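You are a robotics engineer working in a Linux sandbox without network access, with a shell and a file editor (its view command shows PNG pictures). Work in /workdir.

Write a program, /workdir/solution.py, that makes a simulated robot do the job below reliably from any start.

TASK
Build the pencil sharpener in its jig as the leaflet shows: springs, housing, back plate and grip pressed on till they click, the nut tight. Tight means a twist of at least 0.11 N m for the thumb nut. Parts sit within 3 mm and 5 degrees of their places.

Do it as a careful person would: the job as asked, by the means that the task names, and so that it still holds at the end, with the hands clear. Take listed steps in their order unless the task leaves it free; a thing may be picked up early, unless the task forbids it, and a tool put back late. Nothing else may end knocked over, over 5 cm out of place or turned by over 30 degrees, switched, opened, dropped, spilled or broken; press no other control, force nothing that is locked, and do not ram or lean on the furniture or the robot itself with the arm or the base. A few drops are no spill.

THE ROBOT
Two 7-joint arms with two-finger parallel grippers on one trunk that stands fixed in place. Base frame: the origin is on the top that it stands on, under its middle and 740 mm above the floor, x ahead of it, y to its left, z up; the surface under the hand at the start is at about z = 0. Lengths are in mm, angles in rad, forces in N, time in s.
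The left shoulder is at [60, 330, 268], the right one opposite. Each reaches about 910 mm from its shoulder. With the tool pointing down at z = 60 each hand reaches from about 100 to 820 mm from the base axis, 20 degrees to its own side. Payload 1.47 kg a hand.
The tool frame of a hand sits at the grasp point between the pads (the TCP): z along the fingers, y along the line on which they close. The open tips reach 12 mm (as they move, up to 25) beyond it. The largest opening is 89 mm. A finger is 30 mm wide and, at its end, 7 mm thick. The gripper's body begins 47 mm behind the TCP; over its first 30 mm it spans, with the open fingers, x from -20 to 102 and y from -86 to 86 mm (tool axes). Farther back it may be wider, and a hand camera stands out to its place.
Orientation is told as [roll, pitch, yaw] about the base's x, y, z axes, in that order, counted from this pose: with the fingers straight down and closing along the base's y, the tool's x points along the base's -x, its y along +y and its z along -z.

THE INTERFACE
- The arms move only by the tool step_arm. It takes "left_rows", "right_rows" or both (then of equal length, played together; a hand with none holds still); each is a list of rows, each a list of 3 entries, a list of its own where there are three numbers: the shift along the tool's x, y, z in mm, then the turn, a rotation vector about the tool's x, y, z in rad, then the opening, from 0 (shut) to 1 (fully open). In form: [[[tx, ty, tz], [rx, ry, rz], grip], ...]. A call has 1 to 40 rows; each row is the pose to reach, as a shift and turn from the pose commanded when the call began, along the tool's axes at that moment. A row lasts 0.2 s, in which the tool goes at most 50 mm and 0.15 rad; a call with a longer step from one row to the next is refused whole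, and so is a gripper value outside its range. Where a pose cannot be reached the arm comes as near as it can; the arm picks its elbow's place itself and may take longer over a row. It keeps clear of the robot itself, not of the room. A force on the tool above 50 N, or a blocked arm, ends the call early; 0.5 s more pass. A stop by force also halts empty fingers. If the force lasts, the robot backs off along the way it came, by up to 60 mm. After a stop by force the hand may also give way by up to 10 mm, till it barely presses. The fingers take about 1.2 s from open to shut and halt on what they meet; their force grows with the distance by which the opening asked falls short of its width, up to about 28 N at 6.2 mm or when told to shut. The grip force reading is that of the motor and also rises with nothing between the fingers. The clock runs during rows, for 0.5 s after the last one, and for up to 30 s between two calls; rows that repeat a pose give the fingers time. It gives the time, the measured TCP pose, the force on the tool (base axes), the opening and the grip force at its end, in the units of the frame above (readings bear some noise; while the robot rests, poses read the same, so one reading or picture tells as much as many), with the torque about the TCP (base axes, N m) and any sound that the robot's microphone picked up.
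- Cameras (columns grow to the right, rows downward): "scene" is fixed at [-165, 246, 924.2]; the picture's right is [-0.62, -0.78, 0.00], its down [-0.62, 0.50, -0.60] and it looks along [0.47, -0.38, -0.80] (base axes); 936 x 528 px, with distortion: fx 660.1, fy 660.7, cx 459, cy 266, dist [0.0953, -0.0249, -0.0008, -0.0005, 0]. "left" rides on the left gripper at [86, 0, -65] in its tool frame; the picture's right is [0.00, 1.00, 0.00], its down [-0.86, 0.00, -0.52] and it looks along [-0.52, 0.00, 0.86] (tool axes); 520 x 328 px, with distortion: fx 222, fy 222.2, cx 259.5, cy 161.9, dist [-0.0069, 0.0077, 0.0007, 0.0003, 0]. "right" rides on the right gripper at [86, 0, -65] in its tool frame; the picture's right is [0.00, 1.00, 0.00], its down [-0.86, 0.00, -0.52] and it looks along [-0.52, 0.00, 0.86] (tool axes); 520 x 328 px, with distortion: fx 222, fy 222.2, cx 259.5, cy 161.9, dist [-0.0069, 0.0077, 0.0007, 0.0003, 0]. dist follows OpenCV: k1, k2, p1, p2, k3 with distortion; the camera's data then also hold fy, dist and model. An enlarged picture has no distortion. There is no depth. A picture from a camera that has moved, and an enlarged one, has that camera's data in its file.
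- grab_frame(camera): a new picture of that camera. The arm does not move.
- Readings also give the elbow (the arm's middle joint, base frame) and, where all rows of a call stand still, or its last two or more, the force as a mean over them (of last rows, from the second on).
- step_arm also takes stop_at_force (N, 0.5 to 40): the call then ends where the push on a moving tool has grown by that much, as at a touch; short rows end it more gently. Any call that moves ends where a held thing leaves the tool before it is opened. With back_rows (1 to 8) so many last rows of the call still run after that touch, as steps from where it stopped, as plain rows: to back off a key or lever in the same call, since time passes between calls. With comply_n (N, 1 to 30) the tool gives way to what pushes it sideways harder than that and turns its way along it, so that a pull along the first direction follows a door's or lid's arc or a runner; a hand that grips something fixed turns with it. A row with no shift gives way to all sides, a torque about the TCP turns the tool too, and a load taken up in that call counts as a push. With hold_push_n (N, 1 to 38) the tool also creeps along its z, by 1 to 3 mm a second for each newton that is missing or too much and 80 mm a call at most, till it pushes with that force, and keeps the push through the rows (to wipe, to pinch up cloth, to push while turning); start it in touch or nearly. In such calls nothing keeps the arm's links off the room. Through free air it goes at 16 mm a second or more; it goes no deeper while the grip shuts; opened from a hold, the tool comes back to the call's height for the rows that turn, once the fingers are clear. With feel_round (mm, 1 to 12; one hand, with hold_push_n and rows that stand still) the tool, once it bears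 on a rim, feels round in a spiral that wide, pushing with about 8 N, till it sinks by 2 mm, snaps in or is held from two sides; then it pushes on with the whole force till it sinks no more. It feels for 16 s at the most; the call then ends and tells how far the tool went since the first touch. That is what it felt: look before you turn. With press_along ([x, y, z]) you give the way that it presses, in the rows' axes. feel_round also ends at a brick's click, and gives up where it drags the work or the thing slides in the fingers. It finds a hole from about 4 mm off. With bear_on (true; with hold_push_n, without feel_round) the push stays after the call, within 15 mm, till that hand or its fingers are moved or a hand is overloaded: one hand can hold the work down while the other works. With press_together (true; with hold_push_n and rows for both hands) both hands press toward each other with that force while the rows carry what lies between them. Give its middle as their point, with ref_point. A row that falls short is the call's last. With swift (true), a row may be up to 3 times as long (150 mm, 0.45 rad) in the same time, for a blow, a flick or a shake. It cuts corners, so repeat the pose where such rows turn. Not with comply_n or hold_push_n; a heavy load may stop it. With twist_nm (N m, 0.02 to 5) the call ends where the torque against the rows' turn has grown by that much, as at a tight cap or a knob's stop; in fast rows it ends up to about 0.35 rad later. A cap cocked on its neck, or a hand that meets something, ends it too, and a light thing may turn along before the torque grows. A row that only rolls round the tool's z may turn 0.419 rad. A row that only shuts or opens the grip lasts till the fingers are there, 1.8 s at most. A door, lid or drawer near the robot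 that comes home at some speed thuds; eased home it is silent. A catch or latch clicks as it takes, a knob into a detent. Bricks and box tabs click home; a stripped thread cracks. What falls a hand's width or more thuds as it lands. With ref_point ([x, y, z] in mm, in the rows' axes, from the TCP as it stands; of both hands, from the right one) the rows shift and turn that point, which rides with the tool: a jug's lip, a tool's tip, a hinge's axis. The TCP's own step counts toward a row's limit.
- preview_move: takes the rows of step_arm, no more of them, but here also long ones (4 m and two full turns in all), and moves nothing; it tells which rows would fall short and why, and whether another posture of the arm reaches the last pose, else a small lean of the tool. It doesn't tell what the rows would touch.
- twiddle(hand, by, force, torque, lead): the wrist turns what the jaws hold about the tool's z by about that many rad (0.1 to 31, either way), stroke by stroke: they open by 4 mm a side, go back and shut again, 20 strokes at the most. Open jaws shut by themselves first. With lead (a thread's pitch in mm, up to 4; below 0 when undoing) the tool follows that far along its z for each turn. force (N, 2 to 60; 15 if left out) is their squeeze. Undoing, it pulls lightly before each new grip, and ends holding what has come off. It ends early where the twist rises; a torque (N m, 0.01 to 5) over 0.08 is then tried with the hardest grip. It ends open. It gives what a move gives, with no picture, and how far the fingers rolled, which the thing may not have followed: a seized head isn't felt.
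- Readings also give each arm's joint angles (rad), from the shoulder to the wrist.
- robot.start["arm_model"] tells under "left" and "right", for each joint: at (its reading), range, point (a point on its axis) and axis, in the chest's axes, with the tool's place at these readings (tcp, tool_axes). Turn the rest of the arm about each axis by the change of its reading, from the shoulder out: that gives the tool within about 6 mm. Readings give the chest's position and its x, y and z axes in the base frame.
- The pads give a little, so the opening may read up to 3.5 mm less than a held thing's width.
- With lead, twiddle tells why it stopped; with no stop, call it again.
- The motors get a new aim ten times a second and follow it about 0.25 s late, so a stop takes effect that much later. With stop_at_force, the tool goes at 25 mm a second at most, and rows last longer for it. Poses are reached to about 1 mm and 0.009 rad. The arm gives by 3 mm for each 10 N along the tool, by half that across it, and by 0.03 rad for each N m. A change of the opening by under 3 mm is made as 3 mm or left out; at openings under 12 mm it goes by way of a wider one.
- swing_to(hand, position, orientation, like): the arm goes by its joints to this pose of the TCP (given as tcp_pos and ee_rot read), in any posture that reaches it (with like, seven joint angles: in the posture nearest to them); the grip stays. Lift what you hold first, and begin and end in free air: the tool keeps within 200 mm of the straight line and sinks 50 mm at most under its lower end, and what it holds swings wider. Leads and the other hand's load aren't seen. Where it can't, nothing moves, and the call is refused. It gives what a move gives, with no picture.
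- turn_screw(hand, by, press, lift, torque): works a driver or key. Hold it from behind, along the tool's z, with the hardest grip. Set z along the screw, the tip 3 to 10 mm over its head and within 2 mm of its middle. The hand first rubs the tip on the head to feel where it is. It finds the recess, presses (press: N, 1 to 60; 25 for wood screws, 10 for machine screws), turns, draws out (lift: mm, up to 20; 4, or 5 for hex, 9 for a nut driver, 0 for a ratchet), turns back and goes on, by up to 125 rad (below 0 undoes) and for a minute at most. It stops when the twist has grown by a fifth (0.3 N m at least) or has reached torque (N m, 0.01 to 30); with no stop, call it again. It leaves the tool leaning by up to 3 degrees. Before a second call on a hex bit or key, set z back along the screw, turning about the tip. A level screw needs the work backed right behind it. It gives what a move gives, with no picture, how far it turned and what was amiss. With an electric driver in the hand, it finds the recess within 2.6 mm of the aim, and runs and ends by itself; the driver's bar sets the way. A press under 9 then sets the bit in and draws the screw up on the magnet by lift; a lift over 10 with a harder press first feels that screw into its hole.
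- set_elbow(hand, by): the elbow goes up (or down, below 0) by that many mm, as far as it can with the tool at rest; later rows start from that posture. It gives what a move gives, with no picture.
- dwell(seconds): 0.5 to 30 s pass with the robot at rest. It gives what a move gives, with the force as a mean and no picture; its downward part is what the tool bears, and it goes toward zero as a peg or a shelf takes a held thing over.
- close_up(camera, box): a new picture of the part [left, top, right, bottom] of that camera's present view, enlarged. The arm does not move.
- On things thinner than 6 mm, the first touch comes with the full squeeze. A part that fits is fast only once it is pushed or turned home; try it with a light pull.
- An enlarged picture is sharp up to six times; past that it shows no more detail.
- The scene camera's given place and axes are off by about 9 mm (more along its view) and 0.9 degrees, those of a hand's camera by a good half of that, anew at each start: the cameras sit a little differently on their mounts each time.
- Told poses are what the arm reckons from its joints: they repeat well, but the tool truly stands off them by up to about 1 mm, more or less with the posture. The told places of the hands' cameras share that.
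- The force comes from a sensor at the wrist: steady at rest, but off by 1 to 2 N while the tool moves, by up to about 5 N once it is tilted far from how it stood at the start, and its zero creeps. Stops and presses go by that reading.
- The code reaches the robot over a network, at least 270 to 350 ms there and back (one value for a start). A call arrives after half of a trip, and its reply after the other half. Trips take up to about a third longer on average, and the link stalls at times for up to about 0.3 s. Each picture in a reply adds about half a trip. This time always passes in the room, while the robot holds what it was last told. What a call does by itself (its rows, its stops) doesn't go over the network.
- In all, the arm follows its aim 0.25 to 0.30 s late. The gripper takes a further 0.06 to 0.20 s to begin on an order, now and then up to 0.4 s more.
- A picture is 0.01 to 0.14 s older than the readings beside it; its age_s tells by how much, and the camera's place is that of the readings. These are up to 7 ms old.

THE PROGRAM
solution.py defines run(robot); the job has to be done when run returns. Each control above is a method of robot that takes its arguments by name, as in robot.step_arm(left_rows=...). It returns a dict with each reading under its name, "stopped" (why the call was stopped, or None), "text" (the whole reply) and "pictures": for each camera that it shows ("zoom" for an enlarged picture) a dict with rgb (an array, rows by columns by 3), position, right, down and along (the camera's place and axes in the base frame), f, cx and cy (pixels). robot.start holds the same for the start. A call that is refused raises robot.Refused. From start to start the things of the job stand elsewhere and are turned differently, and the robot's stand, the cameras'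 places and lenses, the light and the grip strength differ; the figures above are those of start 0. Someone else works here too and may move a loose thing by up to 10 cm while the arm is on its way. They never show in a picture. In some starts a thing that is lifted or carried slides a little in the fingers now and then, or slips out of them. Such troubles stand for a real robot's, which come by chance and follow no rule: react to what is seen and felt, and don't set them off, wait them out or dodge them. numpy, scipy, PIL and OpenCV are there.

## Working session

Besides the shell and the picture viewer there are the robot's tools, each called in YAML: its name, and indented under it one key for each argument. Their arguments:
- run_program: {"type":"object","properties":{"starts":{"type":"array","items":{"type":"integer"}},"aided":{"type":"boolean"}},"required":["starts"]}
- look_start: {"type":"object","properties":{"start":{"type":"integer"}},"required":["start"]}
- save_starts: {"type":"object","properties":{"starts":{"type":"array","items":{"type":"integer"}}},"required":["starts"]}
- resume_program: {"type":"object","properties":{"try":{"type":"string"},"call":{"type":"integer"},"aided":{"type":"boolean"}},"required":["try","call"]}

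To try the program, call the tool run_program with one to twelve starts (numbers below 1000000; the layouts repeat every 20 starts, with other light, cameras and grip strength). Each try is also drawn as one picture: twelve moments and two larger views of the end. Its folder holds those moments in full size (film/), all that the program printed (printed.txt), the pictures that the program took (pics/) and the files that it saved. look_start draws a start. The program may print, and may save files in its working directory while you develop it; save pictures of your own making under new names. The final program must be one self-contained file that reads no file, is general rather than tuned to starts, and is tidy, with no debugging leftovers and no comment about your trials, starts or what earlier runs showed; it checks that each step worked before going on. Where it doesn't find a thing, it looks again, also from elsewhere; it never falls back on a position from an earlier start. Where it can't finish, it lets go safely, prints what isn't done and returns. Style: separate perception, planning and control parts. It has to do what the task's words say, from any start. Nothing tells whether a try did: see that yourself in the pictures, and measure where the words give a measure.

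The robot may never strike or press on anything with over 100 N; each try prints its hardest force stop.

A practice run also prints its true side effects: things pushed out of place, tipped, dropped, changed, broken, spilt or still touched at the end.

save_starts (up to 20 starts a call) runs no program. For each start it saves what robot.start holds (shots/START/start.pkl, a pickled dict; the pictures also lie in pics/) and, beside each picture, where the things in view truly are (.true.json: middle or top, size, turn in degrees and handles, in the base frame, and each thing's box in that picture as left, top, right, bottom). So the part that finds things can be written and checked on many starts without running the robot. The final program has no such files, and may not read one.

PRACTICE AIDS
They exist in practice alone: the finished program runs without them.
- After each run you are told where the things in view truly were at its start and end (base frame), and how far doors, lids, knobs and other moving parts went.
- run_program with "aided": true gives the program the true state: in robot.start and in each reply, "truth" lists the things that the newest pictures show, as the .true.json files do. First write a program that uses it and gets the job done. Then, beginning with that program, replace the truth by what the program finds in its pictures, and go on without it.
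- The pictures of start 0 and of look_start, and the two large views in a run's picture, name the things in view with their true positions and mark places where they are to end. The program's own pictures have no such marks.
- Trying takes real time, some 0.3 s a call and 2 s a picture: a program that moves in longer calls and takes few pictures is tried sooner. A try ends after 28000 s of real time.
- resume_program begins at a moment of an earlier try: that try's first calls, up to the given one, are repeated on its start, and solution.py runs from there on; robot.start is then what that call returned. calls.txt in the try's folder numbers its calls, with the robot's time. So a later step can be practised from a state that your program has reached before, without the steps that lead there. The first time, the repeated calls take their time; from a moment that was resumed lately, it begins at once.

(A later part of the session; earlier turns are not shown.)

```bash
cd /workdir; wc -l src/*.py; cat src/60_job.py
```

```text
   127 src/00_head.py
   236 src/10_shape.py
   353 src/15_parts.py
   164 src/20_view.py
    71 src/30_fit.py
   200 src/35_search.py
    93 src/36_fallen.py
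   220 src/38_world.py
   473 src/40_plan.py
   195 src/50_control.py
   516 src/60_job.py
  2648 total
# =============================================================================
# The job
# =============================================================================

class Job:
    """The right arm builds.  The left one fetches what the right can't take, and stops the crank while the nut is tightened."""

    TRIES = 10
    CLEAR_HEIGHT = 95.0
    THREAD_PITCH, NUT_TORQUE = 0.8, 0.16
    PROBES = [(0, 0)] + [(r * np.cos(a), r * np.sin(a)) for r, first in ((0.7, 0), (0.8, 0.8), (1.5, 0.4))
                         for a in first + np.array([0, 2, 1, 3]) * np.pi / 2]

    def __init__(self, robot):
        self.builder, self.helper = Arm(robot, "right"), Arm(robot, "left")
        self.world = World([self.builder.base, self.helper.base])
        self.planner = Planner(self.world, self.builder, self.helper)
        self.arm, self.load, self.setbacks = self.helper, None, 0
        self.todo = [("find the jig", self.find_jig), ("find the parts", self.find_parts)]
        for part in STEPS:
            self.todo.append((f"fit the {part.name}", partial(self.add, part)))
            if part is SPINDLE:
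                self.todo.append(("turn the spindle to its place", self.set_spindle))
            if part is NUT:
                self.todo += [("run the nut down", self.run_nut_down), ("tighten the nut", self.tighten_nut)]
            if part in (NUT, GRIP):
                self.todo.append(("turn the crank to its place", self.set_crank))
        self.todo.append(("take the hands away", self.withdraw))

    def run(self):
        while self.todo:
            self.persist(*self.todo[0])
            self.todo.pop(0)

    def persist(self, name, step):
        last = None
        for self.setbacks in range(self.TRIES):
            try:
                if last:
                    self.back_off()
                if isinstance(last, Unreachable):
                    with suppress(Unreachable):
                        self.travel_to_any(self.arm, self.planner.open_places(self.arm))
                return step()
            except Setback as setback:
                print(f"Setback in '{name}': {setback}.")
                last = setback
        raise Stuck(f"can't {name}")

    # ----- Getting about -----

    def use(self, arm):
        """Hands the work area over to an arm."""
        if arm is not self.arm:
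            self.travel(self.arm, self.planner.parking[self.arm], 0)
            self.arm = arm

    def travel(self, arm, goal, opening=None, beyond=()):
        """Takes a hand to a pose, feeling its way wherever it is low; it has to be able to go on to the poses beyond."""
        opening = arm.opening if opening is None else opening
        boxes, ready = (hand_boxes(width) + ([self.load.box] if self.load else []) for width in (arm.opening, opening))
        way = self.planner.route(arm, goal, boxes, ready, self.load)
        if way is None:
            raise Unreachable(f"the {arm.side} arm has no clear way")
        stride = Arm.CARRYING_SHIFT if self.load else Arm.ROW_SHIFT
        arm.go(way.rise, stride=stride)
        if way.slow:
            arm.turn_to(way.stops[1])
            arm.go(way.stops[2:-1], stride=stride)
        for stop in way.stops[-1 if way.slow else 1:]:
            arm.swing(stop)
        if not self.load and abs(opening - arm.opening) > 2:
            arm.open_to(opening)
        if distance(arm.aim, goal) > 1 or beyond:
            if not arm.can_follow([*way.descent, goal, *beyond]):
                raise Unreachable(f"the {arm.side} arm can't reach the place")
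            path = steps_along([*way.descent, goal], 20, 0.1)
            free = [pose for pose in path if pose[2, 3] + min(box[4] for box in ready) > self.CLEAR_HEIGHT]
            if free:
                arm.go(free[1::2] + free[-1:], stride=stride)
            if len(free) < len(path):
                arm.go(path[len(free):], stop_at_force=7)

    def travel_to_any(self, arm, goals, opening=None):
        """Goes to the first of these poses that the arm can get to, and returns it."""
        for goal in islice((goal for goal in goals if self.planner.reaches(arm, goal)), 25):
            self.planner.refused.append((arm, goal))
            with suppress(Unreachable):
                self.travel(arm, goal, opening)
                return self.planner.refused.pop()[1]
        raise Unreachable(f"the {arm.side} arm can't get to any of the places")

    def back_off(self):
        """After a setback, lifts the hand clear of the work and notes whether it has lost its part."""
        arm, load = self.arm, self.load
        if load and arm.load_width is None:
            self.world.last_seen[load.pick.part], self.load = load.pose, None
        if JIG in self.world.poses and distance_across(arm.aim, self.world.frame) < 110:
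            lowest = self.load.box[4] if self.load else -finger_reach(arm.opening)
            arm.go([shifted(arm.aim, dz=max(0.0, self.world.top + 15 - arm.aim[2, 3] - lowest))], stop_at_force=12)

    def withdraw(self):
        self.travel(self.arm, turned(self.arm.base, self.world.frame @ flat(z=Arm.LOOKOUT_HEIGHT), 0))

    # ----- Finding things -----

    def lookouts(self, near, reach, stations):
        """Looks over the table, first within reach of a place; yields the pictures from each station."""
        cells = self.world.cells()
        wanted = np.exp(-np.linalg.norm(cells[:, :2] - near[:2, 3], axis=1) / reach)
        self.use(self.builder)
        for _ in range(stations):
            self.travel_to_any(self.builder, self.planner.viewpoints(cells, wanted), 0)
            views = self.builder.panorama()
            yield views
            for view in views:
                wanted[view.sample(view.free_of(self.world.stand), cells) > 0.5] *= 0.05

    def survey(self, things, near, stations=9):
        """Looks over the table, first near a place, till the things are found."""
        world, views = self.world, []
        for fresh in self.lookouts(near, 400 if len(things) > 1 else 150, stations):
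            views = views[-12:] * self.builder.calibrated + fresh
            world.review(fresh)
            for thing in world.loose() if JIG in world.poses else [JIG]:
                if thing not in world.poses and (fit := world.seek(thing, views)).score > thing.sure:
                    world.put(thing, fit.pose)
            if all(thing in world.poses for thing in things):
                return

    def look_round(self, place):
        """Pictures of a place from three sides."""
        views = []
        for goals in self.planner.views_round(self.arm, place):
            with suppress(Unreachable):
                self.travel_to_any(self.arm, goals, 0)
                views += [self.arm.picture([130, top, 390, top + 164]) for top in (0, 76)]
        return views

    def recover(self, part):
        """Looks closely for a part that may have fallen: where it was lost, then wherever it seems to show from afar."""
        world, middle = self.world, flat(*part.shape.middle)
        lost = world.last_seen[part] @ middle
        views = self.look_round(lost)
        places, best = [lost] if len(views) > 2 else [], world.seek_fallen(part, views, lost)
        lookouts = self.lookouts(lost, 150, 7)
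        while best.score < part.sure_fallen and (views := next(lookouts, None)):
            hint = world.seek_fallen(part, views)
            place = hint.pose @ middle
            if distance(place, best.pose @ middle) < 6:
                best = replace(best, score=max(best.score, hint.score))
            if hint.score > 0.5 * part.sure_fallen and all(distance_across(place, other) > 40 for other in places):
                places.append(place)
                best = best_of([best, world.seek_fallen(part, self.look_round(place) or views, place)])
        if best.score > 0.65 * part.sure_fallen:
            world.put(part, best.pose)

    def find(self, thing):
        if thing in self.world.touched:
            self.recover(thing)
        else:
            self.survey([thing], self.world.last_seen.get(thing, self.world.frame))
        if thing not in self.world.poses:
            raise Stuck(f"the {thing.name} is nowhere to be seen")

    def find_jig(self):
        world, arm = self.world, self.builder
        world.forget(JIG)
        self.find(JIG)
        self.planner.choose_parking(arm)
        self.travel(arm, world.frame @ flat(-20, 0, Arm.LOOKOUT_HEIGHT), 0)
        view = arm.whole_picture()
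        leaflet = find_leaflet(view, world.frame)
        if leaflet.score > LEAFLET.sure:
            world.put(LEAFLET, leaflet.pose)
        self.calibrate(arm)
        if LEAFLET in world.poses:
            view.pose = view.hand @ arm.mount
            world.put(LEAFLET, find_leaflet(view, world.frame).pose)

    def calibrate(self, arm):
        """Measures how an arm's camera sits, from pictures of the jig."""
        world, views = self.world, []
        for goal in self.planner.calibration_views(arm):
            with suppress(Unreachable):
                self.travel_to_any(arm, [goal], FULL_OPENING)
                views.append(self.picture_of(JIG, 12))
        if len(views) < 3:
            raise Setback("the jig can't be seen from enough sides")
        fit, mount = calibrate(views, world.shape(JIG), world.frame, world.around(world.frame, *world.members(JIG)), arm.mount)
        if fit.score < (0.47 if arm is self.builder else 0.35):
            raise Setback("the pictures of the jig don't agree")
        arm.mount, arm.calibrated = mount, True
        if arm is self.builder:
            world.put(JIG, upright(fit.pose))

    def find_parts(self):
        self.survey(self.world.loose(), self.world.frame, 6)

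    def picture_of(self, thing, margin=4.0):
        return self.arm.picture_of(apply(self.world.poses[thing], self.world.shape(thing).corners), margin)

    # ----- Taking and setting down -----

    def add(self, part):
        """Brings a part into its seat.  One that isn't held as it has to be is set down in a good place and taken again."""
        for _ in range(12):
            if part in self.world.fitted:
                return self.inspect(part)
            if not self.load:
                if part is HOUSING and self.setbacks > 1:
                    self.check_drawer()
                if part not in self.world.poses:
                    self.find(self.world.holder(part))
                self.take(self.planner.first_to_take(part))
            elif self.load.pick.part is part and self.load.ready:
                self.fit()
            else:
                self.set_down()
        raise Setback(f"the {part.name} can't be brought to hand")

    def take(self, part):
        """Takes a part.  The grasp is chosen anew if it is awkward, or if the part, seen from near by, needs another heading."""
        world, holder = self.world, self.world.holder(part)
        try:
            for _ in range(2):
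                pick = self.approach(part)
                for thing in dict.fromkeys([holder, part]):
                    if not world.locate(thing, [self.picture_of(thing, 12)], 3 if thing is holder else 1):
                        raise Setback(f"the {thing.name} isn't where it was")
                if awkwardness(part, pick.grasp) < 2 and pick.hand(world.poses[part])[:3, 1] @ pick.arm.aim[:3, 1] > 0.98:
                    break
            self.grasp(pick)
        except Setback:
            world.forget(world.holder(part))
            raise

    def approach(self, part):
        """Brings a hand above a part, ready to take it; returns how."""
        world = self.world
        for _ in range(18):
            pick, pose = self.planner.pick(part), world.poses[part]
            if pick is None:
                break
            self.use(pick.arm)
            if not pick.arm.calibrated:
                self.calibrate(pick.arm)
            top = max(thing.shape.heights(world.poses[thing]).max() for thing in world.members(world.holder(part)))
            try:
                self.travel(pick.arm, pick.hover(pose, top), pick.grasp.opening, [pick.hand(pose)])
                return pick
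            except Unreachable:
                self.planner.refused.append((pick.arm, pick.hand(pose)))
        self.planner.refused.clear()
        raise Unreachable(f"there is no way to take the {part.name}")

    def grasp(self, pick):
        """From above a part: goes down round it, makes sure that it is still there, shuts the fingers and lifts it."""
        world, arm, part = self.world, pick.arm, pick.part
        hand = pick.hand(world.poses[part])
        world.touched.add(part)
        if arm.follow([drawn_back(hand, arm.aim[2, 3] - hand[2, 3]), hand], stop_at_force=6) and distance(arm.pose, hand) > 1.5:
            self.planner.bumps.append(hand)
            raise Setback(f"the fingers met something beside the {part.name}")
        if not world.locate(part, [self.picture_of(part)], 1) or distance(pick.hand(world.poses[part]), hand) > 3.5:
            raise Setback(f"the {part.name} isn't between the fingers")
        arm.open_to(pick.grasp.squeeze)
        views = [self.picture_of(part)]
        held = inverse(views[0].hand) @ world.poses[part] @ flat(yaw=pick.turn)
        fit, slid = world.locate_held(part, pick.grasp, held, views)
        if fit.score < World.SEEN or not -5 < arm.opening - pick.grasp.width < 2.5:
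            arm.open_to(pick.grasp.opening)
            raise Setback(f"the fingers didn't get hold of the {part.name}")
        world.lift(part)
        self.load, arm.load_width = Load(pick, fit.pose if slid else held, fit.pose), arm.opening
        arm.go([drawn_back(arm.aim, 35 + 25 * max(0.0, pick.grasp.lean))], stop_at_force=12)
        self.measure_load()

    def measure_load(self, views=None):
        load, part = self.load, self.load.pick.part
        corners = apply(load.pose, part.shape.corners)
        fit, slid = self.world.locate_held(part, load.pick.grasp, load.taken, views or [self.arm.picture_of(corners, 15)])
        if slid or fit.score < World.SEEN:
            fit, slid = self.world.locate_held(part, load.pick.grasp, load.taken, [self.arm.picture_of(corners, 50)])
        if fit.score < World.SEEN:
            load.doubt = 30.0
            raise Setback(f"the {part.name} isn't seen in the fingers")
        load.taken, load.held, load.doubt = fit.pose if slid else load.taken, fit.pose, 0.0

    def release(self, pose, gap, rise):
        """Lets the part go where it stands, and draws the fingers up."""
        pick, self.load = self.load.pick, None
        self.world.put(pick.part, pose)
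        pick.arm.open_to(pick.grasp.width + gap)
        pick.arm.go([shifted(pick.arm.aim, dz=rise)], stride=15)

    def set_down(self):
        """Lowers the part till it touches.  If it does so early, and again in another place, it hangs lower than it seems.

        One that had fallen over is looked for anew, as it may roll or stand otherwise than thought.
        """
        arm, load = self.arm, self.load
        with suppress(Setback):
            self.measure_load()
        above = self.travel_to_any(arm, (shifted(hand, dz=20 + load.doubt) for hand in self.planner.spots(load)))
        arm.follow([shifted(above, dz=-23 - load.doubt)], stop_at_force=4)
        if above[2, 3] - arm.pose[2, 3] < 15 and not load.bumped:
            load.bumped = True
            self.planner.bumps.append(above)
            arm.go([shifted(above, dz=20)])
            raise Setback(f"something is in the way of the {load.pick.part.name}")
        self.release(load.pick.part.shape.on_table(load.pose), 10, 35)
        if tilt_of(load.pick.grasp.frame) > 0.3:
            self.world.forget(load.pick.part)

    # ----- Fitting -----

    def fit(self):
        world, arm, load = self.world, self.builder, self.load
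        part = load.pick.part
        height, base = part.halts[0]
        target = world.target(part, base, height)
        self.travel(arm, load.hand_for(shifted(target, dz=max(height + 10, world.top + 18 - target[2, 3]))))
        self.measure_load()
        for number, (height, base) in enumerate(part.halts):
            if number:
                self.feel_down(target, height, height + 1.5)
            target = self.line_up(height, base)
        self.feel_down(target, part.rest if part.slides_home else part.rest - 2.5, part.rest + part.leeway)
        if part.clicks and not arm.press():
            load.tries += 1
            raise Setback(f"the {part.name} didn't click")
        rest = flat(z=part.rest) if part is NUT else leaning(CRANK_SAG * (part is CRANK))
        world.fitted.append(part)
        self.release(flat(*load.pose[:2, 3], target[2, 3], yaw_of(load.pose)) @ rest, 5, 45)

    def line_up(self, height, base):
        """Halts the part above its seat, measures it and what it has to meet, and brings the two in line; returns the seat."""
        world, arm, load = self.world, self.builder, self.load
        part = load.pick.part
        halt = load.hand_for(shifted(world.target(part, base, height), dz=height)) @ flat(part.peek)
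        arm.follow([shifted(halt, dz=arm.aim[2, 3] - halt[2, 3]), halt], stop_at_force=5)
        if distance(arm.pose, halt) > 3:
            raise Setback(f"the {part.name} met something above its seat")
        both = np.r_[apply(load.pose, part.shape.corners), apply(world.frame @ part.seat, part.shape.corners)]
        views = [self.picture_of(JIG), arm.picture_of(both, 2)]
        self.measure_load(views)
        if not load.ready:
            raise Setback(f"the {part.name} has slid in the fingers")
        extra = [(part.shape, views[0].hand @ load.held)]
        world.locate_jig(views, extra)
        if base is not JIG:
            world.locate_fitted(base, views, extra)
        target = world.target(part, base, height)
        arm.arrive(load.hand_for(shifted(target, dz=height)), 0.025 if height > 20 or part.turns == ROUND else 0.0)
        return target

    def feel_down(self, target, goal, enough):
        """Lowers the part towards a height above its seat; where it catches before it is low enough, it is tried a little aside."""
        arm, load = self.builder, self.load
        part = load.pick.part
        probes = [shifted(target, dx, dy) for dx, dy in self.PROBES]
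        if part is CRANK:
            probes[1:1] = [target @ flat(yaw=turn) for turn in (0.14, -0.14)]
        for number, probe in enumerate(probes):
            hand = load.hand_for(probe)
            if number:
                arm.go([shifted(arm.aim, dz=2.5)])
                arm.arrive(shifted(hand, dz=arm.pose[2, 3] - hand[2, 3]), 0.0)
            gently = part.touch < 2 and arm.aim[2, 3] - hand[2, 3] < goal + 12
            arm.follow([shifted(hand, dz=goal)], 0.4 if gently else Arm.ROW_SHIFT, stop_at_force=part.touch if gently else max(part.touch, 3))
            if arm.pose[2, 3] - hand[2, 3] < enough:
                return
        load.tries += 1
        raise Setback(f"the {part.name} catches on something")

    def sides_of(self, part):
        """Yields pictures of a fitted part: from where the hand is, then from two more sides."""
        yield self.picture_of(part, 10)
        for turn in (-1.2, 1.2):
            self.travel(self.builder, turned(self.builder.base, flat(*self.world.poses[part][:2, 3], self.world.top + 45), turn))
            yield self.picture_of(part, 10)

    def inspect(self, part):
        """Looks, from several sides if need be, whether a part that was let go sits in its seat."""
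        world, arm = self.world, self.builder
        for view in self.sides_of(part):
            views = [view]
            if part in (ROLLER, RING, HOUSING, BACK, COLLAR):
                views.append(arm.picture_of(apply(world.poses[SPINDLE], [(0, 0, 50), (0, 0, 84)]), 12))
                world.locate_fitted(SPINDLE, views, [])
            if world.seated(part, views):
                return
        world.fitted.remove(part)
        world.forget(part)
        raise Setback(f"the {part.name} isn't in its seat")

    def check_drawer(self):
        """The drawer stands loose under the housing, and keeps it from going on if it has been pushed out of its seat."""
        self.use(self.builder)
        self.travel(self.builder, self.world.frame @ DRAWER.seat @ flat(z=self.world.top + 25, yaw=np.pi))
        self.add(DRAWER)

    # ----- The spindle, the nut and the crank -----

    def set_spindle(self):
        """Turns the spindle by its shaft till its arm points at the drawer."""
        for _ in range(4):
            angle = self.world.locate_spindle(list(self.sides_of(SPINDLE)))
            if abs(angle) < 0.3:
                return
            self.hand_over_axis(angle / 2, SPINDLE.seat[2, 3] + 54)
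            self.builder.roll(-angle)
            self.builder.go([shifted(self.builder.aim, dz=40)], stride=15)
        raise Setback("the spindle doesn't stay in its place")

    def hand_over_axis(self, turn, tip=NUT.seat[2, 3] + 5.5):
        """Brings the builder's open fingers beside the nut, or with their tips at another height on the spindle."""
        arm, goal = self.builder, turned(self.builder.base, self.world.frame @ flat(z=tip + finger_reach(24)), turn)
        if distance(arm.aim, goal) > 8:
            self.travel(arm, shifted(goal, dz=40), 34)
            arm.go([goal], stop_at_force=6)
            return
        if arm.opening < 33:
            arm.open_to(34)
        arm.swing(goal)

    def crank_angle(self):
        """How far the crank stands from its place, as seen from beside the nut."""
        for turn in (2.6, 0.8, -1.2):
            self.hand_over_axis(turn)
            view = self.builder.picture_of(apply(self.world.frame @ CRANK.seat, at_height(circle(0, 0, 55), 12)))
            angle = self.world.locate_crank([view])
            if angle is not None:
                return angle
        raise Setback("the crank isn't seen")

    def stroke(self, sweep):
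        """Turns the nut clockwise.  The hand bears down on it meanwhile, which brakes the spindle."""
        self.hand_over_axis(2.6)
        return self.builder.roll(-sweep, hold_push_n=6, twist_nm=0.06)

    def run_nut_down(self):
        """Turns the nut till the crank turns with it."""
        for _ in range(7):
            self.stroke(5.2)
        angle = self.crank_angle()
        for _ in range(8):
            sweep = float(np.clip(angle % (2 * np.pi), 1.5, 5.2))
            stopped, expected = self.stroke(sweep), angle - sweep
            angle = self.crank_angle()
            if stopped or abs(wrap(angle - expected)) < 0.4:
                return
        raise Setback("the nut doesn't come down on the crank")

    def set_crank(self, tolerance=0.025):
        """Turns the crank to its place by the nut.  The pads pull the nut's flats into line, so each turn begins where the last ended."""
        turn = np.inf
        for _ in range(6):
            angle = self.crank_angle()
            if abs(angle) < tolerance:
                return
            turn = turn if abs(turn - angle) < 2.6 else angle / 2
            self.hand_over_axis(turn)
            self.builder.roll(-angle)
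            turn -= angle
        raise Setback("the crank doesn't stay in its place")

    def tighten_nut(self):
        """Twists the nut while the helper's fingers stand in the crank's way."""
        helper = self.helper
        self.set_crank(0.5)
        plan = self.planner.crank_stop()
        if plan is None:
            raise Stuck("the left hand can't get to the crank")
        (high, ready, stop), turn, angle = plan
        self.hand_over_axis(turn)
        try:
            helper.swing(high)
            helper.go([ready, stop @ flat(z=30)])
            helper.go([stop], stop_at_force=6)
            for _ in range(12):
                self.hand_over_axis(turn)
                if "torque asked for" in (self.builder.twiddle(angle, self.THREAD_PITCH, self.NUT_TORQUE) or ""):
                    break
            else:
                raise Setback("the nut doesn't get tight")
        finally:
            if distance(helper.aim, stop) < distance(high, stop) - 5:
                helper.go([ready, high], stride=20)
            helper.swing(self.planner.parking[helper])
        self.crank_angle()
        if not self.world.seated(NUT, [self.picture_of(NUT, 10)]):
            raise Setback("the nut doesn't sit on the crank")

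    # ----- Giving up -----

    def let_go(self):
        """Sets down what is held, and takes the hand away."""
        with suppress(Setback):
            self.back_off()
        with suppress(Setback):
            if self.load:
                self.set_down()
        with suppress(Setback):
            self.withdraw()


def run(robot):
    job = Job(robot)
    try:
        job.run()
        print("The sharpener is built.")
    except Stuck as reason:
        job.let_go()
        print(f"Stopped: {reason}. Not done: {'; '.join(name for name, _ in job.todo)}.")
```

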